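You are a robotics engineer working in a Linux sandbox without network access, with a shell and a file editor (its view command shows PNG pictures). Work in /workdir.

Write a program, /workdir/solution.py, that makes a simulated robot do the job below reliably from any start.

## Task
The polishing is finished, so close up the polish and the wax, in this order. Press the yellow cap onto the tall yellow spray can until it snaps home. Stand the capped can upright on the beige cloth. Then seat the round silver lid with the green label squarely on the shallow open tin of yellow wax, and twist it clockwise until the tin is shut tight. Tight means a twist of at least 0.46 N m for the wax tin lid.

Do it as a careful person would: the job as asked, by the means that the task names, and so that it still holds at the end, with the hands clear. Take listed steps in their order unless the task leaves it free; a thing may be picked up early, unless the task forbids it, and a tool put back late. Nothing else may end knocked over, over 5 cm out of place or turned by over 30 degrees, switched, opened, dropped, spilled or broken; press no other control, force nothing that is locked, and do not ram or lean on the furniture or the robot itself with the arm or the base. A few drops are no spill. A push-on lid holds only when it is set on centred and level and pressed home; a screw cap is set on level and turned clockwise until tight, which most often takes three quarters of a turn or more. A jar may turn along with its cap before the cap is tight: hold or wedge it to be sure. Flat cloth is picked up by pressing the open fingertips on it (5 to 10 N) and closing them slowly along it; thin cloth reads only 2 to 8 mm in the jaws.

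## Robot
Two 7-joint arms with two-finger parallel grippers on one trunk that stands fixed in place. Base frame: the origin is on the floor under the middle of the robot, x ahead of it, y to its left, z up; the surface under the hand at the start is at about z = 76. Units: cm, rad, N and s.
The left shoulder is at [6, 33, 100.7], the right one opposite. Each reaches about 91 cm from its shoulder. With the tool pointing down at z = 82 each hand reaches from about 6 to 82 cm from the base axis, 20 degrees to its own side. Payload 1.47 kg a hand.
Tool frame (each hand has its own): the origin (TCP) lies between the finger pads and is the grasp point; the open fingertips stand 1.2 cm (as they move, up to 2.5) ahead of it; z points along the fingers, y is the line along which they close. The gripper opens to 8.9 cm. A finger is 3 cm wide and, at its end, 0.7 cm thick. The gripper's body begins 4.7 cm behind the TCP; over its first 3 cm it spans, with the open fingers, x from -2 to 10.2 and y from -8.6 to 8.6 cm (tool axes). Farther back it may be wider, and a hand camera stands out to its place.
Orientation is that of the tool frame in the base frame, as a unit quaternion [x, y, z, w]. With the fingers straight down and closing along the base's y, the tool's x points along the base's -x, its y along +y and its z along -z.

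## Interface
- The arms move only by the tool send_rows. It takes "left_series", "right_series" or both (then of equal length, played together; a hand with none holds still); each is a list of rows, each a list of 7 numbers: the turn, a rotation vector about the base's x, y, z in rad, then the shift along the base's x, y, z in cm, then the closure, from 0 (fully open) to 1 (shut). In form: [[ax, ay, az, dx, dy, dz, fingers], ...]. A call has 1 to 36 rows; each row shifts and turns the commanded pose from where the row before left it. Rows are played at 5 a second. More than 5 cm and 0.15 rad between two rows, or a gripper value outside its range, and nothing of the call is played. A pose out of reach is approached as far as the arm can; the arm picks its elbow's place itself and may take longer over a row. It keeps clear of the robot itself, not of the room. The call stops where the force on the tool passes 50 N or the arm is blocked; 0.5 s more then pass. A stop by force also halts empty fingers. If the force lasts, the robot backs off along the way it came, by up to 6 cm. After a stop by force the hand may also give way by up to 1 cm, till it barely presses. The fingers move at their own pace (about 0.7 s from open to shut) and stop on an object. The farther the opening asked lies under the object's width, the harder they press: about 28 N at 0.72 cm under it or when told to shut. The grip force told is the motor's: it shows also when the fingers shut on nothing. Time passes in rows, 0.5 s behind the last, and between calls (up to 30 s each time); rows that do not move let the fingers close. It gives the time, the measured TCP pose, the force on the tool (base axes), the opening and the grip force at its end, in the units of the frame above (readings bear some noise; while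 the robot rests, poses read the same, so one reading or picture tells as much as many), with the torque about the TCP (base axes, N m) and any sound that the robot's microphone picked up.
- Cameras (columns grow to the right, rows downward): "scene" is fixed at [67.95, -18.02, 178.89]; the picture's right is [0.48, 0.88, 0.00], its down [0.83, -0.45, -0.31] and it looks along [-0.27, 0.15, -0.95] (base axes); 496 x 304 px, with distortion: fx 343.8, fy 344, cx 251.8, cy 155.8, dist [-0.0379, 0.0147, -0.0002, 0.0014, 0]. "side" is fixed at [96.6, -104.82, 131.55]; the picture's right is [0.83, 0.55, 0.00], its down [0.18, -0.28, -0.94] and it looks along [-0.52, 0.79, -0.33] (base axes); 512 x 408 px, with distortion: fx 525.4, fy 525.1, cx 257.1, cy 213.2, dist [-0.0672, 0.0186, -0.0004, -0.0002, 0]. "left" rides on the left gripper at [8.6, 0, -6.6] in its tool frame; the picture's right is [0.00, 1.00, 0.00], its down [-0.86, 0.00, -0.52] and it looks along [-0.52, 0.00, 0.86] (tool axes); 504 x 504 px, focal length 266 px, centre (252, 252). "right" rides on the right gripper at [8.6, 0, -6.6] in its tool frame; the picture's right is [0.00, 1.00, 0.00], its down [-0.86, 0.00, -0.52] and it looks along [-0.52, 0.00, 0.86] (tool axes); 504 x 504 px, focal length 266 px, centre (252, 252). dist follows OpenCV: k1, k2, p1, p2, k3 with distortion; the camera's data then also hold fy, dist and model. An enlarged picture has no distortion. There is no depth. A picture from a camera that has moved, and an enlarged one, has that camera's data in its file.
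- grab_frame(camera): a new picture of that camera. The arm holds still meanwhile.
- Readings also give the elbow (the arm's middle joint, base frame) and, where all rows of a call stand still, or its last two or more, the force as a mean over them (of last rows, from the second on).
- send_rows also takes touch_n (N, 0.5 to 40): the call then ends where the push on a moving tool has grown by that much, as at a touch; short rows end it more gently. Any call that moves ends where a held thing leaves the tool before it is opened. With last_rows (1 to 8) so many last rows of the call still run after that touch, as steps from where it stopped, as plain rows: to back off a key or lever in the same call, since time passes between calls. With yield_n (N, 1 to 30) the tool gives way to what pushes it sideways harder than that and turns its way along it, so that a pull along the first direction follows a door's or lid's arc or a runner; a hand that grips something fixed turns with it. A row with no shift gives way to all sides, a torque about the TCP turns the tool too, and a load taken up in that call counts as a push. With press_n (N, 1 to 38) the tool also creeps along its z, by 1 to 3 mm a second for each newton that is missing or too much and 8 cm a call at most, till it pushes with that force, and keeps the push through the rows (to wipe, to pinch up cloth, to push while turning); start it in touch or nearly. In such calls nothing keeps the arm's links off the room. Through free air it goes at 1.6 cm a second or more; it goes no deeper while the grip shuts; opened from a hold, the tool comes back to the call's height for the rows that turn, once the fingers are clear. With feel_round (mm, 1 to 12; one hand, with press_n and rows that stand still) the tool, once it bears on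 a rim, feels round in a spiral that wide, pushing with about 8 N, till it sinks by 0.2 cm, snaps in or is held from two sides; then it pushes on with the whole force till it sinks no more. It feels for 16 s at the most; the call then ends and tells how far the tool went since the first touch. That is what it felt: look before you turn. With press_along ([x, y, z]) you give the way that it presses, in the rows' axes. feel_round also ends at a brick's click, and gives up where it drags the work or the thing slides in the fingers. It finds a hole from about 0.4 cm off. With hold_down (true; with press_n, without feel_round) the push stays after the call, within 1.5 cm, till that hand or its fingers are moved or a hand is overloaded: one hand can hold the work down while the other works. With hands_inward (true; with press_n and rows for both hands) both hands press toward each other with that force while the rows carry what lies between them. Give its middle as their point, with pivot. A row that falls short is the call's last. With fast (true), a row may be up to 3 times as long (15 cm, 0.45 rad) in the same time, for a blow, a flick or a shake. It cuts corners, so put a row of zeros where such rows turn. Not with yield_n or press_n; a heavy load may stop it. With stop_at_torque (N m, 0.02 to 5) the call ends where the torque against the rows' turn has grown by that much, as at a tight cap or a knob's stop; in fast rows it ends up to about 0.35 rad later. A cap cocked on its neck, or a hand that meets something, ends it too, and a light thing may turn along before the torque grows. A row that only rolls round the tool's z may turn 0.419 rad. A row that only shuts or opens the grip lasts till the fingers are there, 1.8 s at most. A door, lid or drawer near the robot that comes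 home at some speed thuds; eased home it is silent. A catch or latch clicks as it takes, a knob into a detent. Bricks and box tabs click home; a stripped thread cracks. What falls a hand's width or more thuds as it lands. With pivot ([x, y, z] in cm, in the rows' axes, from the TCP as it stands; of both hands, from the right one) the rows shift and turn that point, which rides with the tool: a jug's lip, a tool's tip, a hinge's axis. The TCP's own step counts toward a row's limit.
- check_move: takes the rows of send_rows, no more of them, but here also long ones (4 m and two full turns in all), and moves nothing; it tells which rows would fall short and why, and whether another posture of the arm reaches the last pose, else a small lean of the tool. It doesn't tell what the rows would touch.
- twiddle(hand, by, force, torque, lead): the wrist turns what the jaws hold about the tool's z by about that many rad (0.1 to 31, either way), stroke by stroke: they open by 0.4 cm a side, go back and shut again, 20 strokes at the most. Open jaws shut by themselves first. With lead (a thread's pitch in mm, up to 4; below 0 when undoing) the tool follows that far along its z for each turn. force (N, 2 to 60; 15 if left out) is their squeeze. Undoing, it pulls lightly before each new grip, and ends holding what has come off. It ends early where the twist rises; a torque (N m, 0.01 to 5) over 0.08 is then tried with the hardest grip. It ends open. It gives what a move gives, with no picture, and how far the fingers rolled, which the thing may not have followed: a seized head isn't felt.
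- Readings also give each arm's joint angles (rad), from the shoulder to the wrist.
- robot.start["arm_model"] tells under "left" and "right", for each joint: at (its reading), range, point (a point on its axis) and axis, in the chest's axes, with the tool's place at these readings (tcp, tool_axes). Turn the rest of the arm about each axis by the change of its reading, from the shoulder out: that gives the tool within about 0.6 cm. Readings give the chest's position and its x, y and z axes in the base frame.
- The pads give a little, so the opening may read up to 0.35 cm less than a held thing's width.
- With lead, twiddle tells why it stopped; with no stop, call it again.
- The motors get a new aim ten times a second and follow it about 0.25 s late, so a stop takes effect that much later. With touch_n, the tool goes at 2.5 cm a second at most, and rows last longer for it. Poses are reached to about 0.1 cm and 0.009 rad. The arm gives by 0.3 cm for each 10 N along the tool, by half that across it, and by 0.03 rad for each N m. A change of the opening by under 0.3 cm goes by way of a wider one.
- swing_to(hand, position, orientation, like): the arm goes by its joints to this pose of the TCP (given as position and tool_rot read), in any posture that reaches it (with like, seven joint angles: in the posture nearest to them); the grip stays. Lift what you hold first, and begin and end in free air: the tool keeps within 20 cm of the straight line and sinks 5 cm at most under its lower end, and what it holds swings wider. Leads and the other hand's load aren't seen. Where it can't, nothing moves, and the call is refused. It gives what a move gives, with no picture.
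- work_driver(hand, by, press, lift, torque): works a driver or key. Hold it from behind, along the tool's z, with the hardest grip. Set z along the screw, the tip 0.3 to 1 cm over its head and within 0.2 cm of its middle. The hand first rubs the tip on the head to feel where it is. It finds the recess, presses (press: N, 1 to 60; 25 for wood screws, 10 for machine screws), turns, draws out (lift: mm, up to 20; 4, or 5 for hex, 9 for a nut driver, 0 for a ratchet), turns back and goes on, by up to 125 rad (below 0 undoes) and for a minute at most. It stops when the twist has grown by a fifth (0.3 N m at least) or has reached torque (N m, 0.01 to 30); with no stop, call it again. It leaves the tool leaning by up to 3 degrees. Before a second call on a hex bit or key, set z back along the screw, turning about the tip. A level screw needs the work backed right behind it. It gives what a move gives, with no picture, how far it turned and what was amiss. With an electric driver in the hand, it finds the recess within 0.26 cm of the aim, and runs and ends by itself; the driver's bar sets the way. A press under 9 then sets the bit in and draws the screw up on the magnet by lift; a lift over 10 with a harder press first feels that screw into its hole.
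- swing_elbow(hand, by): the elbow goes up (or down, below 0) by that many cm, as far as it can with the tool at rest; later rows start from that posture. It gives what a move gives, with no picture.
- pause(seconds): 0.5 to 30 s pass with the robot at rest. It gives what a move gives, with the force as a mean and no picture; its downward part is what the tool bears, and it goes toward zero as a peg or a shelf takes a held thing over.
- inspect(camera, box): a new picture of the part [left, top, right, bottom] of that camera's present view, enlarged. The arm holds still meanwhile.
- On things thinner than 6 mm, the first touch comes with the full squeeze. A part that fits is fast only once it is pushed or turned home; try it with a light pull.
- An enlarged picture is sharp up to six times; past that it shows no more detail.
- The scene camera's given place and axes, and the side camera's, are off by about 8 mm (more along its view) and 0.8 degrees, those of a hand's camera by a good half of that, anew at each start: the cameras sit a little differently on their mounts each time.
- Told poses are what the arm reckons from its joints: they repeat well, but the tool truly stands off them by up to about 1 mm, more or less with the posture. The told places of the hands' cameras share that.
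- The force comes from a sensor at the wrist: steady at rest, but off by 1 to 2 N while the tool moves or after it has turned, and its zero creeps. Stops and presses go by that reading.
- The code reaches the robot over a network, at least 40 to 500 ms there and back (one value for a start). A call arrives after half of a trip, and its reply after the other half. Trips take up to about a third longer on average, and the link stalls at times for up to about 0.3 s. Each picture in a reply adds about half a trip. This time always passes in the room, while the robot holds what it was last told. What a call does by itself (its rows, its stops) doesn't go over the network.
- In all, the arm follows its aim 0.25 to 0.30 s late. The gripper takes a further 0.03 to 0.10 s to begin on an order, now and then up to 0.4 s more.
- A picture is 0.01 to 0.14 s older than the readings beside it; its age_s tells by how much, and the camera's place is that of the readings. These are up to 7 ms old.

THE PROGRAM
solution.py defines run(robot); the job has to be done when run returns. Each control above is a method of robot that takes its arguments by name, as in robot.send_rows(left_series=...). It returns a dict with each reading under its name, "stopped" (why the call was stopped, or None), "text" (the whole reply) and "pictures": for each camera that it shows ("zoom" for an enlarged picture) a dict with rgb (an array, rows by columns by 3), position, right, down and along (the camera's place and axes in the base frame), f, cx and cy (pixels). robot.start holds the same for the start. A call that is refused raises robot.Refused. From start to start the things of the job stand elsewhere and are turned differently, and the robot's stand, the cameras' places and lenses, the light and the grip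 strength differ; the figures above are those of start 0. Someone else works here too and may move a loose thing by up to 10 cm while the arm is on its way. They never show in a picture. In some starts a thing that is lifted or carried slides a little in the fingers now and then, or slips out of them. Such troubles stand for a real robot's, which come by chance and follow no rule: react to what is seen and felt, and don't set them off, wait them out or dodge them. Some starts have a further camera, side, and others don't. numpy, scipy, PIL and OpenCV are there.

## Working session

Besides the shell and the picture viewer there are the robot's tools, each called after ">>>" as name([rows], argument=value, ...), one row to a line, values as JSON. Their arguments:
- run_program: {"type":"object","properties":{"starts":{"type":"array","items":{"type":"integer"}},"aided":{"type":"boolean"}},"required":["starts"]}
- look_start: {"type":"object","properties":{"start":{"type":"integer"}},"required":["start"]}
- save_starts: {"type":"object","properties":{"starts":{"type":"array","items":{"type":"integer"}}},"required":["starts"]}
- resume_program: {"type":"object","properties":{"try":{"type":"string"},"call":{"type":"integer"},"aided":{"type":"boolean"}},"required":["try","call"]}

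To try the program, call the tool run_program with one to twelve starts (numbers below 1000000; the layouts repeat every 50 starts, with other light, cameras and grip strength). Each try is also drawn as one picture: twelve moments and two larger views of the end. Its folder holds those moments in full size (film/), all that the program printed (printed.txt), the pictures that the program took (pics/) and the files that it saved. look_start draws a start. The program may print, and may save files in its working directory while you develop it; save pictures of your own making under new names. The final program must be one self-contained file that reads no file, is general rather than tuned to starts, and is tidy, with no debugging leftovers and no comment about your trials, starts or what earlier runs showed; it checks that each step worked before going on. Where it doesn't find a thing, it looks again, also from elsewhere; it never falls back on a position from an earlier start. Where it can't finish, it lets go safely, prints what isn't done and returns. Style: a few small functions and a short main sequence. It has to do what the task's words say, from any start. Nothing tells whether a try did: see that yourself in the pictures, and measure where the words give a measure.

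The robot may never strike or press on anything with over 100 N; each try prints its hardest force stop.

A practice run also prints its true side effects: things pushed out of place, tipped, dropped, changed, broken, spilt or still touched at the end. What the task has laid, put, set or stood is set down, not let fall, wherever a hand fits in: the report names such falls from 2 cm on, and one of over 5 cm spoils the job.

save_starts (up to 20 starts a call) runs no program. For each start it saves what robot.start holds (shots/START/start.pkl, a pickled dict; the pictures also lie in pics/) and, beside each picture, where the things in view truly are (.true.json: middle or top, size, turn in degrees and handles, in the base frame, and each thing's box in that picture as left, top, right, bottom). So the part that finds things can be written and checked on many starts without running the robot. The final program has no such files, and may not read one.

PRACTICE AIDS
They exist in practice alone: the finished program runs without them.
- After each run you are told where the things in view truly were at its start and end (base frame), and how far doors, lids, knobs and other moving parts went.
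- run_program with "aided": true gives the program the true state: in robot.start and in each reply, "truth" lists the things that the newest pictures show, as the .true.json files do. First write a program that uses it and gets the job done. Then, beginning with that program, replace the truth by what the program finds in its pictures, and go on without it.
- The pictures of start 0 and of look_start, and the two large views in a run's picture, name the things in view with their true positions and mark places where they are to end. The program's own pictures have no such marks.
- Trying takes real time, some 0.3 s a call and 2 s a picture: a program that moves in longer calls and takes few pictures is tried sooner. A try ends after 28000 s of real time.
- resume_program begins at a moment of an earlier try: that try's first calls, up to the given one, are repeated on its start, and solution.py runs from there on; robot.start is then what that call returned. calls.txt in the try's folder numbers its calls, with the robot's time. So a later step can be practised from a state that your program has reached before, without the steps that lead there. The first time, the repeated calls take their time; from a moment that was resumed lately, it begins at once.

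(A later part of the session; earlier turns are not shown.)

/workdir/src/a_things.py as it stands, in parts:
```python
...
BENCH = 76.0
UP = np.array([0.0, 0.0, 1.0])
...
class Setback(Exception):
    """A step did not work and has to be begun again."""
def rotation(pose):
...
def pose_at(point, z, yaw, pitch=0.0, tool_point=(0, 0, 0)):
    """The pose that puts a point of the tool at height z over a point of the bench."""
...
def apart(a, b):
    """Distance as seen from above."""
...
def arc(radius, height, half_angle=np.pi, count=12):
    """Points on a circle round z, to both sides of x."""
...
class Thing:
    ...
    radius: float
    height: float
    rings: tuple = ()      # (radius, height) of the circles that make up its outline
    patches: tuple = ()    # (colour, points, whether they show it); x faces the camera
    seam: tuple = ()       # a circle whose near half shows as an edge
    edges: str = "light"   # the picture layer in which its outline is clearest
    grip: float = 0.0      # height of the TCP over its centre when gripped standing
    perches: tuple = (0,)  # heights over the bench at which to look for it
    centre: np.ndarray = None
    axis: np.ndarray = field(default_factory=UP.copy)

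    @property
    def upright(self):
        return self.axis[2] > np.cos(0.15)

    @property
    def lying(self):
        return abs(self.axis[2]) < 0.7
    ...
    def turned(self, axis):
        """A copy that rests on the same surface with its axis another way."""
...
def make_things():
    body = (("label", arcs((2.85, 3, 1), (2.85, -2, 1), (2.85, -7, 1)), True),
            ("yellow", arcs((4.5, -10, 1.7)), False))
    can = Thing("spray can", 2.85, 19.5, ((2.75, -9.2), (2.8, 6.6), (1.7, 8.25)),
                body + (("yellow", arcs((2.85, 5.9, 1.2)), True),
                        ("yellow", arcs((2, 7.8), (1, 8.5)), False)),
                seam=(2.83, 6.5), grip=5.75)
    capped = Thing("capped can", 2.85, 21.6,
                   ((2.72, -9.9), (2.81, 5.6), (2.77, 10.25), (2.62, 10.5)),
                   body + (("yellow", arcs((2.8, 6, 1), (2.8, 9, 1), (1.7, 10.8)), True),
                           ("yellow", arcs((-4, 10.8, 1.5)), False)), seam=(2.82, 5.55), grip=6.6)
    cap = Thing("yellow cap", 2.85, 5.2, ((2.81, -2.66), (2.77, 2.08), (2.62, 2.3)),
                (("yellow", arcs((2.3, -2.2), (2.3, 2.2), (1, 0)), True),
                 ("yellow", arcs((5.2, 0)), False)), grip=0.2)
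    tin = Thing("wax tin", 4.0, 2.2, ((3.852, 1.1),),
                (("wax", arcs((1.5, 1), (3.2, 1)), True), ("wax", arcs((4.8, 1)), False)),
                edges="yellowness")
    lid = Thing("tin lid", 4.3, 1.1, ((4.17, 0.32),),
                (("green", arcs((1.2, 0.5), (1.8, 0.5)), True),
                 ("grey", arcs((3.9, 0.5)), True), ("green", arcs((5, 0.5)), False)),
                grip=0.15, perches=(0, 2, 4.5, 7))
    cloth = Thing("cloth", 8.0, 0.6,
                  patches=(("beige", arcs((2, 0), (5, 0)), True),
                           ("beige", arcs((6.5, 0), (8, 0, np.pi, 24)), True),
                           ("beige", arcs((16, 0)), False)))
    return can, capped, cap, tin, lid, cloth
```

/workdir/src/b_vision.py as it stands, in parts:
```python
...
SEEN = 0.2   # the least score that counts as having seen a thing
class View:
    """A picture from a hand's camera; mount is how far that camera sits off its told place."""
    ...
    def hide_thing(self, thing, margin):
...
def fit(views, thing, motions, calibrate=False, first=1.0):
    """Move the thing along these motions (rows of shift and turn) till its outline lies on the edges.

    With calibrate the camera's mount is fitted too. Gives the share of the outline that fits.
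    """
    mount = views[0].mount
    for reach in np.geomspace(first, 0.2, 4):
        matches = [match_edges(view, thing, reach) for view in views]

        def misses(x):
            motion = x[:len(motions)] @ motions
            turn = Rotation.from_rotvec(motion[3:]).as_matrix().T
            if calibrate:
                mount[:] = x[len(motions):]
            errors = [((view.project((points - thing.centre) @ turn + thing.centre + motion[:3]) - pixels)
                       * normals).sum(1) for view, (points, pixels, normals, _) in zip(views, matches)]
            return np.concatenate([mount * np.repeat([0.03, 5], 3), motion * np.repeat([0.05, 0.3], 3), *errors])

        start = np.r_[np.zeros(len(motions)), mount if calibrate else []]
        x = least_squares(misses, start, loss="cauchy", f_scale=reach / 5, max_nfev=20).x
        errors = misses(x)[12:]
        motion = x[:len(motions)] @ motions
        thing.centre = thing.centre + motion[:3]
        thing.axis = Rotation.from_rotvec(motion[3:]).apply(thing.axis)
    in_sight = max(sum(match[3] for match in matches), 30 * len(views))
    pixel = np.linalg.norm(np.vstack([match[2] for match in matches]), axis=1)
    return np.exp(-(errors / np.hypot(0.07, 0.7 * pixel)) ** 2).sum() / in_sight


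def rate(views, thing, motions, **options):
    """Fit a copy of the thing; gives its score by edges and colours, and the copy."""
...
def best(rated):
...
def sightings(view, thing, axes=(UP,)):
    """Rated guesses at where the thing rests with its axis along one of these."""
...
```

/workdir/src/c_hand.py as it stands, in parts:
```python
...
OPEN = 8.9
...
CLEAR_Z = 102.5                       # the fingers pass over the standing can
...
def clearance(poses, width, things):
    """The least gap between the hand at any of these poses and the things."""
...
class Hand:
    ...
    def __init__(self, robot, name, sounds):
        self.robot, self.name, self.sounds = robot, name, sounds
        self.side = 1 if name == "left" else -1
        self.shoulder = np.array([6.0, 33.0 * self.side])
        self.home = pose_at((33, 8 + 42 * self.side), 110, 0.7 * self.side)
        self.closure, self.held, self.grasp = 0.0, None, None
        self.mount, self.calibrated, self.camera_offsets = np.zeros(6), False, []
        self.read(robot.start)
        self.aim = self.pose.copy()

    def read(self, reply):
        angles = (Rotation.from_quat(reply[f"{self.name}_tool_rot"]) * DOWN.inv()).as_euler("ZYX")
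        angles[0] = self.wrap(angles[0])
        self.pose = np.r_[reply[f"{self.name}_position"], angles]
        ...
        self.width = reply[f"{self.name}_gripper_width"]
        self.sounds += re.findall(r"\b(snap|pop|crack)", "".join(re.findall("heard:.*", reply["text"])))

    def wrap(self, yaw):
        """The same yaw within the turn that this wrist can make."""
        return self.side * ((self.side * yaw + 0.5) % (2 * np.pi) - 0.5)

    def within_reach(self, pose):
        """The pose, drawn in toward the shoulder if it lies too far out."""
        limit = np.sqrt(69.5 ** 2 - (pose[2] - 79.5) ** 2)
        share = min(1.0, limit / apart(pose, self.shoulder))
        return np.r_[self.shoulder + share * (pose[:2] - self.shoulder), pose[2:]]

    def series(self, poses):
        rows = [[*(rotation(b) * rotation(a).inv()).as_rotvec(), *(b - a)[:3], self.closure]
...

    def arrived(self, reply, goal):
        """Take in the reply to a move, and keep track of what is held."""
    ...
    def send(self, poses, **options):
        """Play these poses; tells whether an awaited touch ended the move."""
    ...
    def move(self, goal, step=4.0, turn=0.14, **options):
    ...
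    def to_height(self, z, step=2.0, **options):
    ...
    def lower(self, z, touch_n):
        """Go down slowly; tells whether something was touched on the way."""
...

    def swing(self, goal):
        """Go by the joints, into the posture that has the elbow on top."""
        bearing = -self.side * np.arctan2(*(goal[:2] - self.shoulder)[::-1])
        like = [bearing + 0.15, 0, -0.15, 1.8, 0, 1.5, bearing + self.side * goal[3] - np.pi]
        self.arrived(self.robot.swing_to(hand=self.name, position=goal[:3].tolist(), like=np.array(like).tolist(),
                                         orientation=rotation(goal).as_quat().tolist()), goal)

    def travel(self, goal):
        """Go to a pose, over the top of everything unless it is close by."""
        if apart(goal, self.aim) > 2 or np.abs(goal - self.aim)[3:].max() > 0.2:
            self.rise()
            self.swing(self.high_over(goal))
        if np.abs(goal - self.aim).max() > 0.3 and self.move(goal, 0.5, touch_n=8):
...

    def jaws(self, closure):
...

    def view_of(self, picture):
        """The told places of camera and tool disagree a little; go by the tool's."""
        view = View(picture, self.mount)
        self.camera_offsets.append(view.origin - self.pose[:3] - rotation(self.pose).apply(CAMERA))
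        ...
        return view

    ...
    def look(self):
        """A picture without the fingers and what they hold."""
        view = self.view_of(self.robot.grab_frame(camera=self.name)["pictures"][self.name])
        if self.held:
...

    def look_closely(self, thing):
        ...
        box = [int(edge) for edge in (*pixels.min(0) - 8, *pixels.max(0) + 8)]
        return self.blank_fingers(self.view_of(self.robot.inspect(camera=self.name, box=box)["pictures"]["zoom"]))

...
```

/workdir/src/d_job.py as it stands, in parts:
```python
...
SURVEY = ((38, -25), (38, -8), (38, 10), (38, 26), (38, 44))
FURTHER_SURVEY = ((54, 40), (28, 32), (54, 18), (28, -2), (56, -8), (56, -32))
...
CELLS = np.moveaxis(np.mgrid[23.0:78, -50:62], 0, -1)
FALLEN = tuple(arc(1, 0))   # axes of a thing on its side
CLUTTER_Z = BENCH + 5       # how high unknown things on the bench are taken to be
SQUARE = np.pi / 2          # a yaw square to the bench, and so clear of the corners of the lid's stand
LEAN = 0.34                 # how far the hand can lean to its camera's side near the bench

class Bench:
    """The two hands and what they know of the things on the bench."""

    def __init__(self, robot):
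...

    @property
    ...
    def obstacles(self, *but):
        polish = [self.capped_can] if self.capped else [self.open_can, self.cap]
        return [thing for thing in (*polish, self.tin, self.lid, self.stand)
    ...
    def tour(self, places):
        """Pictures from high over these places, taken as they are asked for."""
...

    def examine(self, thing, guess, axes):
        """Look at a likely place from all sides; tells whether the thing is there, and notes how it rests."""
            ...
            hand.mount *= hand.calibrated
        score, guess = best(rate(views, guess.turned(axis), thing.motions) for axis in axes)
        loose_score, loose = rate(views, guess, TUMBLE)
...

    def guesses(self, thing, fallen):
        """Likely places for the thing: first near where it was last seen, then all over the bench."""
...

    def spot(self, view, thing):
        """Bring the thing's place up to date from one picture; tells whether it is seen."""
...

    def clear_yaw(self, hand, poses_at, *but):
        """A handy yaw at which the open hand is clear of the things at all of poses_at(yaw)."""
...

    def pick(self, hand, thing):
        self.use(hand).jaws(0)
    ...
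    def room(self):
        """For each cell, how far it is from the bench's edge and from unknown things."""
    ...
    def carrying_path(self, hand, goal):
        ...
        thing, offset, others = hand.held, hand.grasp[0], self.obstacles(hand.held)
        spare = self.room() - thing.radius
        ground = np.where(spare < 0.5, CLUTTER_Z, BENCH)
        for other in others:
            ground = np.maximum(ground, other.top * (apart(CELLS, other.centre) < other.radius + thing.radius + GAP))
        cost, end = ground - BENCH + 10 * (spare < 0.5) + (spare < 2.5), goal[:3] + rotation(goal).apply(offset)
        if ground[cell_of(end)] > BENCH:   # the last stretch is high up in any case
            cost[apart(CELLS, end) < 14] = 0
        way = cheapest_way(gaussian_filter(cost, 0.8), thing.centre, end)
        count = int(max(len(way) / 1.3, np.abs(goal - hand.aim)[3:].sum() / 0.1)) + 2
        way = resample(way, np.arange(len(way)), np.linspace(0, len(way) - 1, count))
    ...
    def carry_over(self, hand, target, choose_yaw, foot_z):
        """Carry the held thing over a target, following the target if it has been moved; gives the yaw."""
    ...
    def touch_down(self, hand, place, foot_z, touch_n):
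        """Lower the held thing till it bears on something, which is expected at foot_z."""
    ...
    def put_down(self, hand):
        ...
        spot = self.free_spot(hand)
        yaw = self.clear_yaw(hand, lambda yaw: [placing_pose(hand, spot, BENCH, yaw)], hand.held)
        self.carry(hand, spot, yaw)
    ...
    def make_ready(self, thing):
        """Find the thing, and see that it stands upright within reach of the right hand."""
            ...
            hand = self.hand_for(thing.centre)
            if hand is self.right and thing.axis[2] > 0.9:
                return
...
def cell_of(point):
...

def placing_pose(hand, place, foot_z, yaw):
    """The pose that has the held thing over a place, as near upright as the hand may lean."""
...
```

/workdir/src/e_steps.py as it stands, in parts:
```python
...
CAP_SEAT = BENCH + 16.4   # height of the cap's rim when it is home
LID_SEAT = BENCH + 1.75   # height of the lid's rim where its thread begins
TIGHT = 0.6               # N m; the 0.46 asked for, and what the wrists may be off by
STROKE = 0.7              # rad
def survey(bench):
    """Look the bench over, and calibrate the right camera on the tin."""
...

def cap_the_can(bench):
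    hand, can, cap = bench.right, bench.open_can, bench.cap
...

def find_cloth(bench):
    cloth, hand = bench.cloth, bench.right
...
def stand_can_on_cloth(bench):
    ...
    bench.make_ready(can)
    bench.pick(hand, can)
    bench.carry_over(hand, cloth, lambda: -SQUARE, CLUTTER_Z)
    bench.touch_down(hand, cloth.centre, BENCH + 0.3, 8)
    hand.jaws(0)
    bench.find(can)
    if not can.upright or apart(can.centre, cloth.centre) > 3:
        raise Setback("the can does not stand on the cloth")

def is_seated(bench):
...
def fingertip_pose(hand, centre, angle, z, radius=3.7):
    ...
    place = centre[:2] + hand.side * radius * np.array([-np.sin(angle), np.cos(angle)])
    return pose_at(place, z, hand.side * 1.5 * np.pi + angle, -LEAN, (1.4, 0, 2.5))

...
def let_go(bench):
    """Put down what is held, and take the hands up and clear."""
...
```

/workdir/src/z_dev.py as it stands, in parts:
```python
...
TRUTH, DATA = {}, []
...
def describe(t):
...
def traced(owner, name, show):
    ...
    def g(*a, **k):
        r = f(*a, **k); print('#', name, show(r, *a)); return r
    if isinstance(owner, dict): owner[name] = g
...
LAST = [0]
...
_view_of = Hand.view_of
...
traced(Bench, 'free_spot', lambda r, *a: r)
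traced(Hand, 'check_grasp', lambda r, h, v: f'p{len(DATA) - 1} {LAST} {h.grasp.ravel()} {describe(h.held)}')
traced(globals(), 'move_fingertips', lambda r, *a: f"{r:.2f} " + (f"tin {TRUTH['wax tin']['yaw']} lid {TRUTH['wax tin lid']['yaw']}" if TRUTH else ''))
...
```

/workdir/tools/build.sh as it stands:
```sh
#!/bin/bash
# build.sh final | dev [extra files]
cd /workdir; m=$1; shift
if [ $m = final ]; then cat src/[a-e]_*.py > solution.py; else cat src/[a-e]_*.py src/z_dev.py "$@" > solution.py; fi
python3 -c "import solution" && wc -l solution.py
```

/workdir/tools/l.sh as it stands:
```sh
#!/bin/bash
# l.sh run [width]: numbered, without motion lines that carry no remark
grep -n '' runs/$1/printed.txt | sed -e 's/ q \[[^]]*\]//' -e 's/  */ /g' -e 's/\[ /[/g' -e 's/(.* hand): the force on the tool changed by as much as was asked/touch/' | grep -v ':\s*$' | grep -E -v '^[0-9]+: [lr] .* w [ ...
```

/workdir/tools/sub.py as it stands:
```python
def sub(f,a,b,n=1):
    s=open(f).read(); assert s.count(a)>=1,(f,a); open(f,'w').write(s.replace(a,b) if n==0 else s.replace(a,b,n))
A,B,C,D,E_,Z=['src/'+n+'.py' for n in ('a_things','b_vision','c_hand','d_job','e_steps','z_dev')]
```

View /workdir/view/a.png

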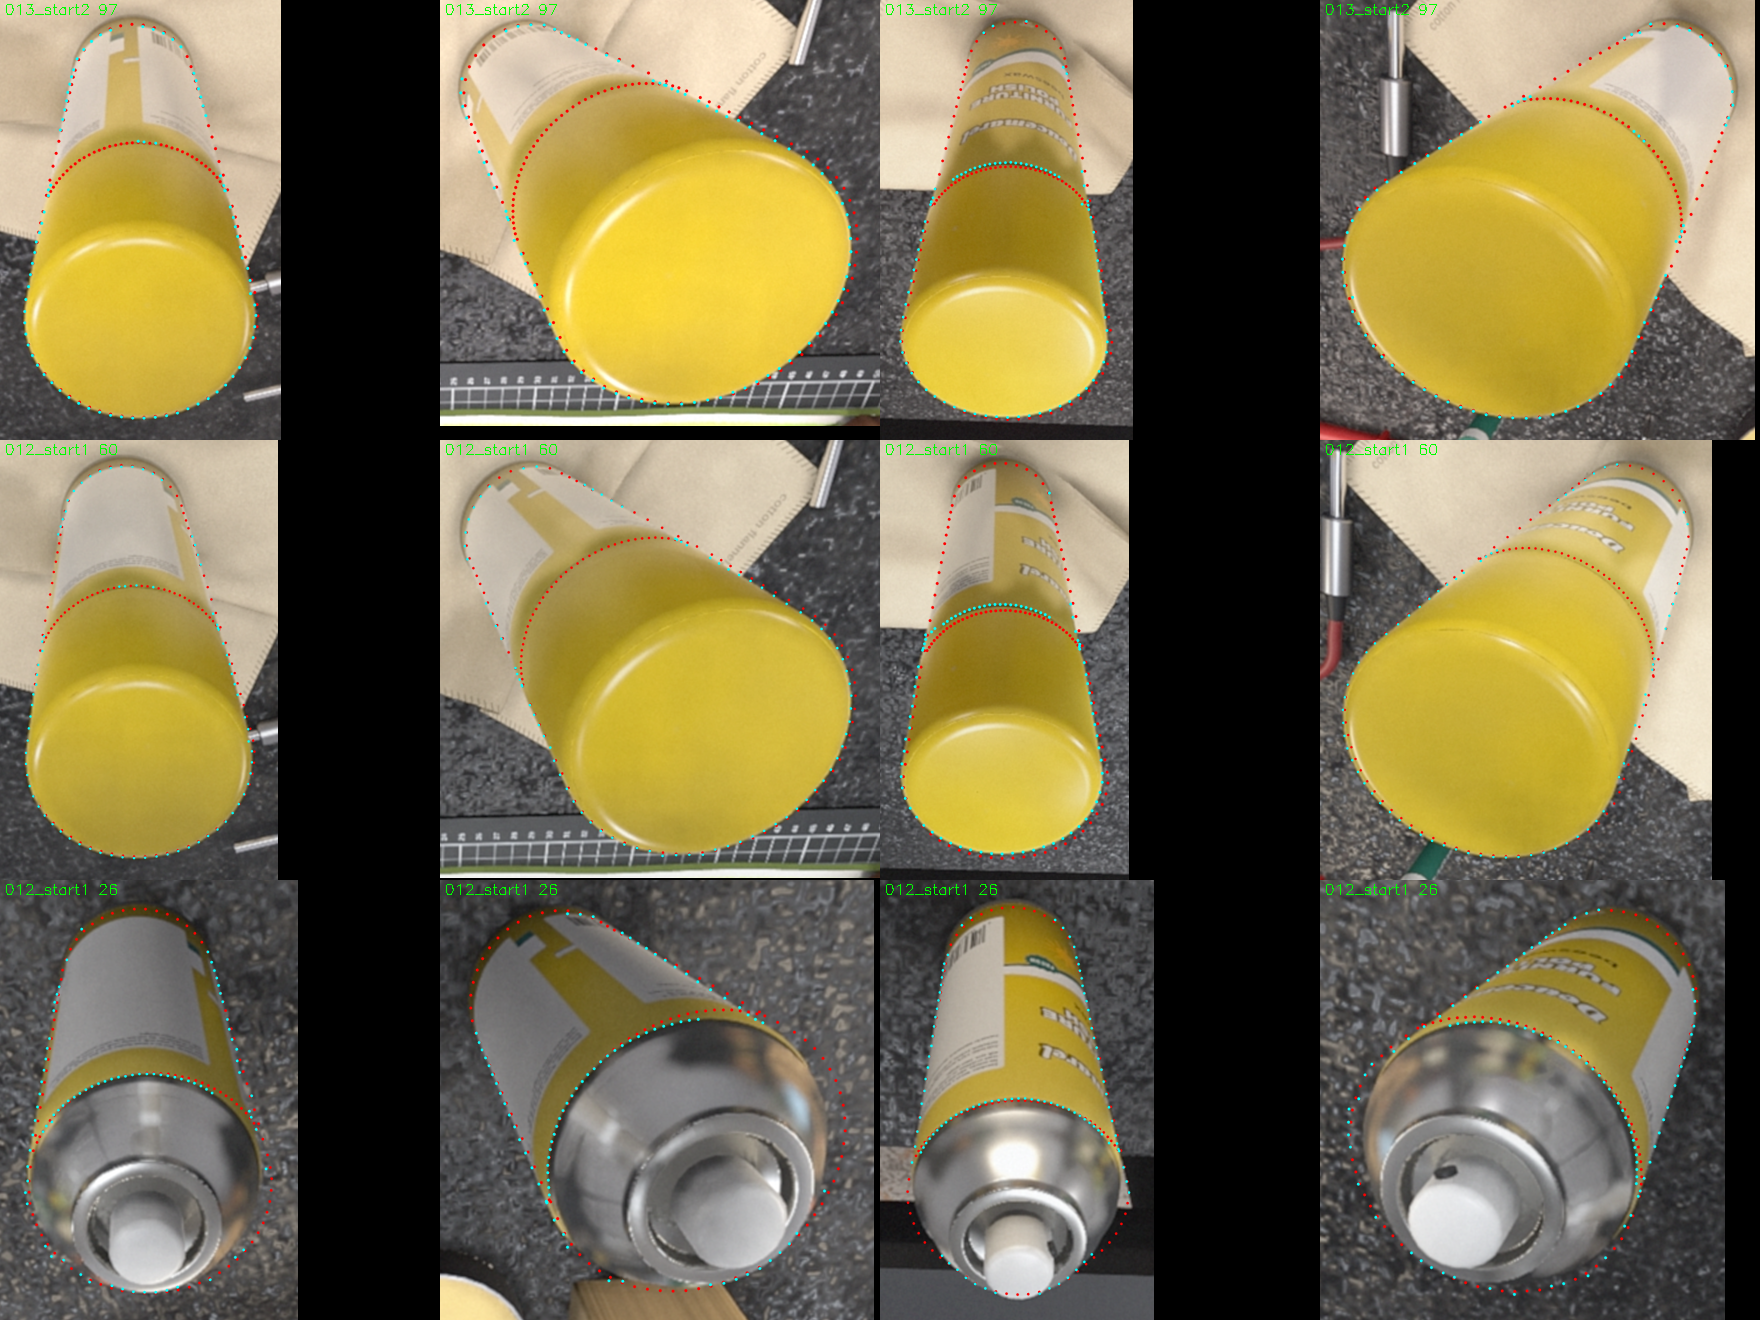

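```bash
cd /workdir && python3 - <<'E'
import sys; sys.path.insert(0,'tools')
from sub import *
def between(f,a,b,new):
    s=open(f).read(); i=s.index(a); j=s.index(b,i) if b else len(s); open(f,'w').write(s[:i]+new+s[j:])
open('tools/sub.py','a').write('''
def between(f,a,b,new):
    s=open(f).read(); i=s.index(a); j=s.index(b,i) if b else len(s); open(f,'w').write(s[:i]+new+s[j:])
''')
sub(B,'np.hypot(0.07, 0.7 * pixel)','np.hypot(0.06 + 0.004 * thing.height, 0.7 * pixel)')
# things
sub(A,'''    centre: np.ndarray = None
''','''    fallen: tuple = tuple(arc(1, 0))   # its axes after a fall
    centre: np.ndarray = None
''')
sub(A,'''                edges="yellowness")''','''                edges="yellowness", fallen=())''')
sub(A,'''perches=(0, 2, 4.5, 7))''','''perches=(0, 2, 4.5, 7), fallen=tuple(arc(0.5 ** 0.5, 0.5 ** 0.5, count=8)))''')
# hand
between(C,'    def within_reach','    def series','''    def within_reach(self, pose):
        """The pose, drawn in toward the shoulder if the wrist would lie too far out."""
        wrist = pose[:3] + rotation(pose).apply([0, 0, -21.2]) - self.shoulder
        excess = max(0.0, 1 - np.sqrt(69.5 ** 2 - wrist[2] ** 2) / np.hypot(*wrist[:2]))
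        return np.r_[pose[:2] - excess * wrist[:2], pose[2:]]

''')
sub(C,'np.array([6.0, 33.0 * self.side])','np.array([6.0, 33.0 * self.side, 100.7])')
sub(C,'''        self.sounds += re.findall''','''        self.listen(reply)

    def listen(self, reply):
        self.sounds += re.findall''')
sub(C,'''reply["text"])))

    def wrap''','''reply["text"])))
        return reply

    def wrap''')
between(C,'    def swing','    def travel','''    def swing(self, goal):
        """Go by the joints into the posture that has the elbow on top, or else straight."""
        x, y, _ = goal[:3] - self.shoulder
        bearing = -self.side * np.arctan2(y, x)
        like = np.array([bearing + 0.15, 0, -0.15, 1.8, 0, 1.5, bearing + self.side * goal[3] - np.pi])
        try:
            self.arrived(self.robot.swing_to(hand=self.name, position=goal[:3].tolist(), like=like.tolist(),
                                             orientation=rotation(goal).as_quat().tolist()), goal)
        except self.robot.Refused:
            self.move(goal)

''')
sub(C,'''    def view_of(self, picture):
        """The told places of camera and tool disagree a little; go by the tool's."""
        view = View(picture, self.mount)''','''    def view_of(self, reply, camera):
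        """The picture without the gripper's body, and with the camera placed by the tool's told pose."""
        view = View(self.listen(reply)["pictures"][camera], self.mount)''')
sub(C,'''self.robot.grab_frame(camera=self.name)["pictures"][self.name])''','''self.robot.grab_frame(camera=self.name), self.name)''')
sub(C,'''box=box)["pictures"]["zoom"]))''','''box=box), "zoom"))''')
sub(Z,'''def view_of(self, picture):
    v = _view_of(self, picture)''','''def view_of(self, reply, camera):
    v = _view_of(self, reply, camera); picture = reply['pictures'][camera]
    if 'heard' in reply['text']: print('# PICTURE', re.findall('heard:.*', reply['text']))''')
sub(Z,'''        r = f(*a, **k); print('#', name, show(r, *a)); return r''','''        try: r = f(*a, **k)
        except Setback:
            if name == 'check_grasp': print('#', name, show(None, *a))
            raise
        print('#', name, show(r, *a)); return r''')
sub(Z,"f'p{len(DATA) - 1} {LAST} {h.grasp.ravel()} {describe(h.held)}'","f'p{len(DATA) - 1} {LAST[0]} {h.grasp.ravel()[[0, 2, 3]]} {describe(h.held)}'")
# job
sub(D,'''FALLEN = tuple(arc(1, 0))   # axes of a thing on its side
''','')
sub(D,'polish = [self.capped_can] if self.capped else [self.open_can, self.cap]','polish = [self.open_can, self.cap] if self.capped_can.centre is None else [self.capped_can]')
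sub(D,'def examine(self, thing, guess, axes):','def examine(self, thing, guess):')
sub(D,'''        score, guess = best(rate(views, guess.turned(axis), thing.motions) for axis in axes)''','''        axes = (UP, -UP, *thing.fallen) if thing is self.cap else [guess.axis]
        score, guess = best(rate(views, guess.turned(axis), thing.motions) for axis in axes)''')
between(D,'    def guesses','    def spot','''    def search(self, thing, places=()):
        """Look for the thing near where it was last seen, then from over these places."""
        last = [] if thing.centre is None else [thing.centre[:2] - (7, 0)]
        twin = {self.cap: self.open_can, self.open_can: self.cap}.get(thing)
        for view in self.tour([*last, *places]):
            if twin and twin.centre is not None:
                view.hide_thing(twin, 0.3)
            for axes in ([UP], thing.fallen):
                score, guess = best(sightings(view, thing, axes))
                if score > 0.7 * SEEN and self.examine(thing, guess):
                    return True
        return False

    def find(self, thing):
        if not self.search(thing, SURVEY + FURTHER_SURVEY):
            raise Setback(f"the {thing.name} is nowhere to be seen")

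''')
between(D,'    def clear_yaw','    def pick','''    def handiness(self, hand, pose, thing):
        """Rates a pose for handling the thing: clear of the others, and with the wrist at ease."""
        others = [other for other in self.obstacles(thing) if apart(other.centre, pose) > 2]
        return min(clearance([pose], OPEN, others), 1.5) - 0.05 * abs(pose[3] - SQUARE * hand.side) - 0.2 * abs(pose[4])

    def grip_pose(self, hand, thing):
        """A grip that closes level, and from which the thing can be turned upright."""
        point = thing.centre + thing.axis * thing.grip * (thing.axis[2] > 0.7)
        heading = np.arctan2(thing.axis[1], thing.axis[0])
        yaws = hand.side * YAWS if abs(thing.axis[2]) > 0.993 else hand.wrap(heading + np.array([0, np.pi]))
        poses = [pose_at(point, max(point[2], BENCH + 1.5 + 1.5 * abs(pitch)), yaw, pitch)
                 for yaw, pitch in product(yaws, [0] if thing.upright else LEAN * np.arange(-1, 2.1, 0.5))]

        def merit(pose):
            pitch = righting_pitch(rotation(pose).inv().apply(thing.axis))
            return self.handiness(hand, pose, thing) - 0.3 * abs(pitch) - abs(pitch - np.clip(pitch, *PITCHES))

        return max(poses, key=merit)

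''')
sub(D,'''        yaw = self.clear_yaw(hand, lambda yaw: [placing_pose(hand, spot, BENCH, yaw)], hand.held)''',
'''        yaw = max(hand.side * YAWS, key=lambda yaw: self.handiness(hand, placing_pose(hand, spot, BENCH, yaw), hand.held))''')
sub(D,'''

class Bench:''','''PITCHES = (-LEAN, np.pi / 2 - LEAN)
YAWS = np.arange(2, 51) * np.pi / 30


class Bench:''')
between(D,'def placing_pose',None,'''def righting_pitch(axis):
    """The pitch that stands a thing upright whose axis, in the tool frame, is this."""
    return (np.arctan2(axis[0], -axis[2]) + 2.4) % (2 * np.pi) - 2.4


def placing_pose(hand, place, foot_z, yaw):
    """The pose that has the held thing over a place, as near upright as the hand may lean."""
    offset, axis = hand.grasp
    pitch = np.clip(righting_pitch(axis), *PITCHES)
    placed = replace(hand.held, axis=rotation(pose_at(place, 0, yaw, pitch)).apply(axis))
    return pose_at(place, foot_z + placed.half_height, yaw, pitch, offset)


''')
sub(D,'''        cost, end = ground - BENCH + 10 * (spare < 0.5) + (spare < 2.5), goal[:3] + rotation(goal).apply(offset)
        if ground[cell_of(end)] > BENCH:   # the last stretch is high up in any case
            cost[apart(CELLS, end) < 14] = 0
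''','''        cost, end = ground - BENCH + 10 * (spare < 0.5) + (spare < 2.5), goal[:3] + rotation(goal).apply(offset)
        if ground[cell_of(end)] > BENCH:   # what stands at the goal may have been shifted
            near = apart(CELLS, end) < 16
            cost[near], ground[near] = 0, np.maximum(ground[near], ground[cell_of(end)])
''')
sub(D,'''        spare = self.room() - thing.radius
        ground = np.where(spare < 0.5, CLUTTER_Z, BENCH)''','''        spare = self.room() - thing.radius
        ground = np.where(spare < 0.5, CLUTTER_Z, BENCH)''')
sub(D,'thing.axis[2] > 0.9:','thing.upright:')
# steps
between(E_,'def cap_the_can','def find_cloth','''def set_cap_on(bench):
    hand, can, cap = bench.right, bench.open_can, bench.cap
    bench.make_ready(can)
    bench.make_ready(cap)
    bench.pick(hand, cap)
    bench.carry_over(hand, can, lambda: -SQUARE, can.top + 2)
    bench.touch_down(hand, can.centre, CAP_SEAT, 4)
    hand.jaws(0)
    bench.capped_can.centre = np.r_[can.centre[:2], BENCH + bench.capped_can.height / 2]


def press_cap_home(bench):
    hand, can = bench.right, bench.capped_can
    hand.travel(pose_at(can.centre, CLEAR_Z, -SQUARE))
    if not bench.spot(hand.look(), can):
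        raise Setback("the cap is not on the can")
    hand.travel(pose_at(can.centre, can.top + 2, -SQUARE, -0.05, FINGERTIP))
    hand.jaws(1)
    if hand.lower(can.top + 1.5, 3):
        hand.send([hand.aim] * 18, press_n=27)
    hand.to_height(CLEAR_Z, 0.2)
    if not bench.capped:
        raise Setback("the cap did not snap home")


def cap_the_can(bench):
    if bench.capped_can.centre is None or not bench.search(bench.capped_can):
        bench.capped_can.centre = None
        set_cap_on(bench)
    press_cap_home(bench)


''')
sub(E_,'''TIGHT = 0.6 ''','''FINGERTIP = (1.4, 0, 2.5)  # the edge of the shut fingers that is lowest when they lean
TIGHT = 0.6 ''')
sub(E_,'-LEAN, (1.4, 0, 2.5))','-LEAN, FINGERTIP)')
sub(E_,'''    bench.pick(hand, can)
''','''    bench.pick(hand, can)
    if not bench.capped:
        hand.jaws(0)
        raise Setback("the cap came loose")
''')
sub(E_,'''    if not can.upright or apart(can.centre, cloth.centre) > 3:
        raise Setback("the can does not stand on the cloth")''','''    if not bench.capped or not can.upright or apart(can.centre, cloth.centre) > 3:
        raise Setback("the can does not stand capped on the cloth")''')
E
cat > exp/offsets.py <<'E'

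def experiment(robot):
    bench = Bench(robot); hand = bench.right; lid, tin = bench.lid, bench.tin
    survey(bench)
    k = int(round(TRUTH['wax tin']['centre'][0])) % 2
    _td = Bench.touch_down; OFF = np.zeros(3)
    Bench.touch_down = lambda b, h, place, z, n: _td(b, h, np.array(place[:2]) + (OFF[:2] if z > BENCH else 0), z, n)
    def weigh():
        r = robot.pause(seconds=1.5); return r['right_contact_force'][2]
    for off in (0.9, 0.65, 0.45, 0.3):
        OFF[:] = 0; OFF[k] = off * (1 if k else -1)
        print('# ==== lid offset', OFF)
        try:
            bench.make_ready(lid); bench.pick(hand, lid)
            yaw = bench.carry_over(hand, tin, lambda: -0.3, tin.top + 7)
            bench.touch_down(hand, tin.centre, LID_SEAT, 3)
            hand.send([hand.aim] * 6, press_n=7); print('# pressed', hand.pose, hand.force, hand.torque)
            hand.view_of(robot.grab_frame(camera='right'), 'right'); print('#', TRUTH['wax tin lid']['centre'], TRUTH['wax tin lid']['tilt'], TRUTH['wax tin']['centre'])
            hand.move(hand.aim - [0, 0, 0, 1.2, 0, 0], turn=0.1, press_n=7); print('# turned', hand.pose, hand.force, hand.torque)
            hand.to_height(hand.pose[2] + 1.0, 0.3); a = weigh(); hand.lower(77, 3); hand.jaws(0); hand.to_height(hand.pose[2] + 3); print('# weight', a - weigh())
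            bench.find(lid); print('# seated', is_seated(bench), TRUTH['wax tin lid']['centre'], TRUTH['wax tin']['centre'])
            if np.linalg.norm(np.subtract(TRUTH['wax tin lid']['centre'], TRUTH['wax tin']['centre'])[:2]) < 0.2: break
        except Setback as e:
            print('Setback', e); let_go(bench)
    OFF[:] = 0; OFF[k] = {46: 0.9, 47: 0.6, 44: 0.6}.get(int(round(robot.start['truth'][[o['name'] for o in robot.start['truth']].index('wax tin')]['centre'][0])), 1.2)
    print('# ==== cap offset', OFF)
    try: cap_the_can(bench)
    except Setback as e: print('Setback', e); let_go(bench)
    bench.search(bench.capped_can)
E
bash tools/build.sh dev exp/offsets.py
```

```text
1086 solution.py
```

>>> run_program(starts=[2,4,7], aided=true)

```text
start 2: the program ran to its end; ended at 601 s after 323 calls; force stops 0; side effects: none; picture: runs/014_start2/film.png
truly, at the start (base frame, cm): furniture polish can middle [30.5, 28.6, 85.7], turned 83.0 degrees; polishing cloth middle [56.6, -27.0, 76.8], its own corners [[50.6, -14.0, 76.1], [58.4, -29.1, 76.1], [60.9, -39.9, 76.1], [70.4, -25.9, 76.1]], 70% lying open; wax tin middle [45.8, -8.4, 77.1], turned 94.0 degrees; wax tin lid middle [40.0, 8.0, 83.5], turned -90.0 degrees; guitar neck middle [58.9, -50.7, 78.7], turned -90.0 degrees; guitar end jack plug middle [70.0, -22.9, 76.7], turned 179.0 degrees; maple test block middle [40.0, 8.0, 79.5], turned -90.0 degrees; lid middle [36.0, -20.0, 78.6], turned -90.0 degrees; amp end jack plug middle [77.0, -23.0, 76.7], turned 178.0 degrees; penlight battery middle [64.0, -6.5, 78.5], turned -90.0 degrees; first tuning key middle [78.6, -55.4, 79.6], turned to 0.0 degrees (shut 0.0, open 360.0); cross screwdriver middle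 [54.5, 2.0, 77.5], turned -86.0 degrees
truly, at the end (base frame, cm): furniture polish can middle [32.8, 23.1, 85.7], turned 83.0 degrees; polishing cloth middle [56.6, -27.0, 76.8], its own corners [[50.6, -14.0, 76.1], [58.4, -29.1, 76.1], [60.9, -39.9, 76.1], [70.4, -25.9, 76.1]], 70% lying open; wax tin middle [45.0, -9.8, 77.1], turned 30.0 degrees; guitar neck middle [58.9, -50.7, 78.7], turned -90.0 degrees; bench brush middle [56.8, 26.9, 78.3], turned -90.0 degrees; wax tin lid middle [33.0, -3.9, 76.5], turned -129.0 degrees
truly, parts that move: first tuning key turns from 0 (shut) to 360 (open) degrees: 0 at the start, 0 to 0 on the way, 0 at the end

start 4: the program ran to its end; ended at 677 s after 378 calls; force stops 0; side effects: none; picture: runs/014_start4/film.png
truly, at the start (base frame, cm): furniture polish can middle [45.4, 28.2, 85.7], turned 175.0 degrees; polishing cloth middle [66.6, -22.0, 76.8], its own corners [[60.5, -9.0, 76.1], [68.4, -24.1, 76.1], [70.9, -34.9, 76.1], [80.4, -20.9, 76.1]], 70% lying open; wax tin middle [47.1, -25.4, 77.1], turned 86.0 degrees; lid middle [46.0, -15.0, 78.6], turned -90.0 degrees; wax tin lid middle [50.0, 13.0, 83.5], turned -90.0 degrees; maple test block middle [50.0, 13.0, 79.5], turned -90.0 degrees
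truly, at the end (base frame, cm): furniture polish can middle [40.1, 19.0, 85.7], turned 175.0 degrees; polishing cloth middle [66.6, -22.0, 76.8], its own corners [[60.5, -9.0, 76.1], [68.4, -24.1, 76.1], [70.9, -34.9, 76.1], [80.4, -20.9, 76.1]], 70% lying open; wax tin middle [47.0, -25.4, 77.1], turned 84.0 degrees; lid middle [40.1, 19.0, 95.0], turned -91.0 degrees; maple test block middle [50.0, 13.0, 79.5], turned -90.0 degrees; cross screwdriver middle [64.5, 7.0, 77.5], turned -86.0 degrees; bench brush middle [66.8, 31.9, 78.3], turned -90.0 degrees

start 7: the program ran to its end; ended at 664 s after 291 calls; force stops 0; side effects: none; picture: runs/014_start7/film.png
truly, at the start (base frame, cm): furniture polish can middle [47.5, 41.3, 85.7], turned 20.0 degrees; polishing cloth middle [66.6, -27.0, 76.8], its own corners [[60.5, -14.0, 76.1], [68.4, -29.1, 76.1], [70.8, -39.9, 76.1], [80.4, -25.9, 76.1]], 70% lying open; wax tin middle [43.6, -10.1, 77.1], turned 37.0 degrees; wax tin lid middle [50.0, 8.0, 83.5], turned -90.0 degrees; lid middle [46.0, -20.0, 78.6], turned -90.0 degrees; maple test block middle [50.0, 8.0, 79.5], turned -90.0 degrees
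truly, at the end (base frame, cm): furniture polish can middle [41.8, 16.4, 85.7], turned 26.0 degrees; polishing cloth middle [66.6, -27.0, 76.8], its own corners [[60.5, -14.0, 76.1], [68.4, -29.1, 76.1], [70.8, -39.9, 76.1], [80.4, -25.9, 76.1]], 70% lying open; wax tin middle [42.5, -11.0, 77.1], turned -15.0 degrees; lid middle [46.0, -20.0, 78.6], turned -90.0 degrees; wax tin lid middle [42.5, -11.0, 78.2], turned -161.0 degrees
```

```bash
cd /workdir; for s in 2; do echo == $s; bash tools/l.sh 014_start$s 150 | tail -n +4; done
```

```text
== 2
22:# ==== lid offset [-0.9 0. 0. ]
29:# examine p19 True [0.59, 0.6] tin lid [40.01 8.01 83.5 ] tilt 0.0 ERR [0.01 0.01 -0. ] true tilt 0
35:# spot p20 True [0.59, 0.45] tin lid [40.03 8.09 83.58] tilt 0.0 ERR [0.03 0.09 0.08] true tilt 0
41:# check_grasp p21 0.86 [-0.02 0.08 0. ] tin lid [45.8 -8.44 85.76] tilt 0.1 ERR [0. 0.06 0.06] true tilt 0
42:# spot p21 True [0.86, 0.98] wax tin [45.74 -8.36 77.1 ] tilt 0.0 ERR [-0.06 0.04 0. ] true tilt 0
44: r 102.3 [44.79 -8.33 79.4 -0.3 0. -0. ] f [0. -0.4 -0.3] t [0.06 0. 0. ] w 8.56 21.1 touch_n=3 stopped in row 23 touch
46:# pressed [44.9 -8.32 78.61 -0.3 -0. 0.01] [-0.7 -1.2 5.3] [0.2 -0.04 -0.01]
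47:# [44.9, -8.3, 78.6] 6 [45.8, -8.5, 77.1]
49:# turned [44.91 -8.22 78.19 -1.49 0. 0.01] [1.7 0.3 4.7] [0.18 0.07 0.09]
51: r 112.7 [44.77 -8.38 78.22 -1.5 -0. -0. ] f [-0.5 0.2 0.9] t [-0.04 -0.01 0. ] w 8.6 20.7 touch_n=3 stopped in row 4 touch
54:# weight 0.0
61:# examine p27 True [0.19, 0.59] tin lid [44.77 -8.26 78.52] tilt 11.8 [-0.06 0.2 0.98] ERR [0.07 0.04 0.02] true tilt 12
62:# seated False [44.7, -8.3, 78.5] [45.0, -9.2, 77.1]
63:# ==== lid offset [-0.65 0. 0. ]
70:# examine p32 True [0.21, 0.63] tin lid [44.77 -8.26 78.49] tilt 11.6 [-0.06 0.19 0.98] ERR [0.07 0.04 -0.01] true tilt 12
76:# spot p33 True [0.21, 0.57] tin lid [44.73 -8.22 78.54] tilt 11.6 [-0.06 0.19 0.98] ERR [0.03 0.08 0.04] true tilt 12
80:# free_spot [33. -6.]
83:# check_grasp p34 0.55 [-0. 0.19 0.04] tin lid [33.04 -6.01 78.42] tilt 0.2 ERR [0.04 0.19 0.02] true tilt 2
85: r 183.1 [33.07 -6.03 77.53 -1.57 0.03 0. ] f [-0.1 -0.1 0.6] t [-0.01 0. 0.01] w 8.4 20.1 touch_n=5 stopped in row 6 touch
93:# examine p39 True [0.54, 0.6] tin lid [33.05 -6.23 76.54] tilt 0.0 ERR [0.05 -0.03 0.04] true tilt 0
99:# spot p40 True [0.54, 0.59] tin lid [33.06 -6.16 76.6 ] tilt 0.0 ERR [0.06 0.04 0.1 ] true tilt 0
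105:# check_grasp p41 1.02 [0.05 0.9 0. ] tin lid [45.69 -8.37 85.76] tilt 0.3 ERR [-0.11 0.03 -0.04] true tilt 0
106:# spot p41 True [1.02, 0.98] wax tin [45.01 -9.18 77.1 ] tilt 0.0 ERR [0.01 0.02 0. ] true tilt 0
108: r 237.3 [44.32 -9.21 79.66 -0.31 0. -0. ] f [-0.1 0.1 1. ] t [0.01 0.01 0.01] w 8.32 20.8 touch_n=3 stopped in row 25 touch
110:# pressed [44.51 -9.15 79.62 -0.31 -0. 0. ] [-0.9 -0.6 6.5] [-0.02 -0.12 -0.01]
111:# [44.5, -9.2, 78.7] 0 [45.0, -9.2, 77.1]
113:# turned [44.69 -8.98 79.57 -1.5 0. 0.01] [3.9 1.6 5.6] [0.07 0.06 0.08]
115: r 247.7 [44.4 -9.21 79.68 -1.5 0. 0. ] f [-0.1 -0.3 0.4] t [0. -0.02 0. ] w 8.32 20.4 touch_n=3 stopped in row 3 touch
118:# weight -0.8999999999999999
125:# examine p47 True [0.29, 0.57] tin lid [44.44 -9.09 78.43] tilt 11.1 [-0.12 0.15 0.98] ERR [0.04 0.01 -0.07] true tilt 12
126:# seated False [44.4, -9.1, 78.5] [45.0, -9.8, 77.1]
127:# ==== lid offset [-0.45 0. 0. ]
134:# examine p52 True [0.22, 0.61] tin lid [44.41 -9.09 78.46] tilt 11.1 [-0.12 0.15 0.98] ERR [0.01 0.01 -0.04] true tilt 12
140:# spot p53 True [0.22, 0.59] tin lid [44.38 -9.04 78.51] tilt 11.1 [-0.12 0.15 0.98] ERR [-0.02 0.06 0.01] true tilt 12
144:# free_spot [33. -4.]
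147:# check_grasp p54 0.49 [-0.11 0.12 0.03] tin lid [32.91 -3.94 78.33] tilt 0.1 ERR [0.01 0.16 0.03] true tilt 1
149: r 316.8 [32.99 -3.83 77.52 -1.46 0.03 0. ] f [-0.3 -0.5 0.3] t [0. 0.02 0.01] w 8.4 20.8 touch_n=5 stopped in row 6 touch
157:# examine p59 True [0.58, 0.65] tin lid [33.03 -4.03 76.5 ] tilt 0.0 ERR [0.03 -0.03 -0. ] true tilt 0
163:# spot p60 True [0.58, 0.45] tin lid [32.98 -3.97 76.59] tilt 0.0 ERR [-0.02 0.03 0.09] true tilt 0
169:# check_grasp p61 0.99 [-0.08 0.42 0.01] tin lid [45.01 -9.24 86.22] tilt 1.0 ERR [0.01 -0.04 -0.08] true tilt 0
170:Setback the tin lid slid in the fingers
171:# free_spot [33. -4.]
174:# check_grasp p62 0.32 [-0.08 0.42 0.01] tin lid [33. -3.99 78.37] tilt 0.2 ERR [-0. 0.01 -0.33] true tilt 1
176: r 371.2 [33. -3.93 77.55 -1.46 0.02 -0. ] f [0.6 -0.1 0.4] t [0.04 0. 0.02] w 8.28 20.3 touch_n=5 stopped in row 6 touch
184:# ==== lid offset [-0.3 0. 0. ]
190:# examine p67 True [0.62, 0.66] tin lid [33.02 -3.99 76.48] tilt 0.0 ERR [0.02 0.01 -0.02] true tilt 0
196:# spot p68 True [0.62, 0.46] tin lid [33. -3.92 76.59] tilt 0.0 ERR [-0. 0.08 0.09] true tilt 0
202:# check_grasp p69 0.96 [-0.09 0.52 0.01] tin lid [45.1 -9.23 86.17] tilt 0.8 ERR [-0. -0.03 -0.03] true tilt 0
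203:Setback the tin lid slid in the fingers
204:# free_spot [33. -4.]
207:# check_grasp p70 0.53 [-0.09 0.52 0.01] tin lid [32.98 -4.02 78.36] tilt 0.3 ERR [0.08 -0.02 -0.04] true tilt 1
209: r 434.6 [33.01 -3.9 77.53 -1.46 0.02 0. ] f [-0.2 0.1 0.8] t [-0.06 -0.05 -0.01] w 8.28 20.0 touch_n=5 stopped in row 7 touch
217:# ==== cap offset [0.9 0. 0. ]
223:# examine p75 True [0.58, 0.58] spray can [30.63 28.57 85.75] tilt 0.0 ERR [0.13 -0.03 0.05] true tilt 0
228:# spot p76 True [0.58, 0.6] spray can [30.57 28.53 85.75] tilt 0.0 ERR [0.07 -0.07 0.05] true tilt 0
232:# free_spot [33. 23.]
235:# check_grasp p77 0.9 [-0.02 5.69 0. ] spray can [32.96 22.98 87.47] tilt 0.2 ERR [0.06 -0.02 -0.03] true tilt 0
237: l 483.0 [32.98 22.95 91.44 1.57 0. 0. ] f [0.2 0.1 -3. ] t [-0.02 0.02 0. ] w 5.64 20.8 touch_n=5 stopped in row 8 touch
246:# examine p82 True [0.52, 0.5] spray can [32.87 23.08 85.75] tilt 0.0 ERR [0.07 -0.02 0.05] true tilt 0
253:# examine p87 True [0.83, 0.85] yellow cap [36.04 -19.98 78.6 ] tilt 0.0 ERR [0.04 0.02 0. ] true tilt 0
259:# spot p88 True [0.83, 0.78] yellow cap [36.05 -19.99 78.6 ] tilt 0.0 ERR [0.05 0.01 0. ] true tilt 0
265:# check_grasp p89 0.95 [-0.01 0.16 0. ] yellow cap [31.58 1.45 89.85] tilt 0.1 ERR [-0.02 0.05 -0.05] true tilt 0
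268:# check_grasp p90 0.95 [-0.01 0.16 0. ] yellow cap [32.91 22.97 99.99] tilt 0.1 ERR [0.01 -0.03 -0.01] true tilt 0
269:# spot p90 True [0.95, 0.34] spray can [32.87 23.07 85.75] tilt 0.0 ERR [0.07 -0.03 0.05] true tilt 0
271: r 564.1 [33.78 23.08 96.68 -1.57 0. 0. ] f [0. -0.1 0.6] t [-0.02 0. 0. ] w 5.64 20.5 touch_n=4 stopped in row 15 touch
272:Setback the yellow cap met something too high up
273:# free_spot [31. 14.]
276:# check_grasp p91 0.9 [-0.01 0.16 0. ] yellow cap [31.48 18.47 99.88] tilt 0.1 ERR [-0.02 0.07 -0.12] true tilt 0
278:# check_grasp p92 0.98 [-0.01 0.16 0. ] yellow cap [31. 13.89 93.15] tilt 0.4 ERR [-0. -0.01 -0.05] true tilt 0
281: r 586.9 [30.99 13.94 78.68 1.99 -0. 0.01] f [-0.4 -0.3 0.3] t [0.02 -0.04 0. ] w 5.6 18.7 touch_n=5 stopped in row 15 touch
```

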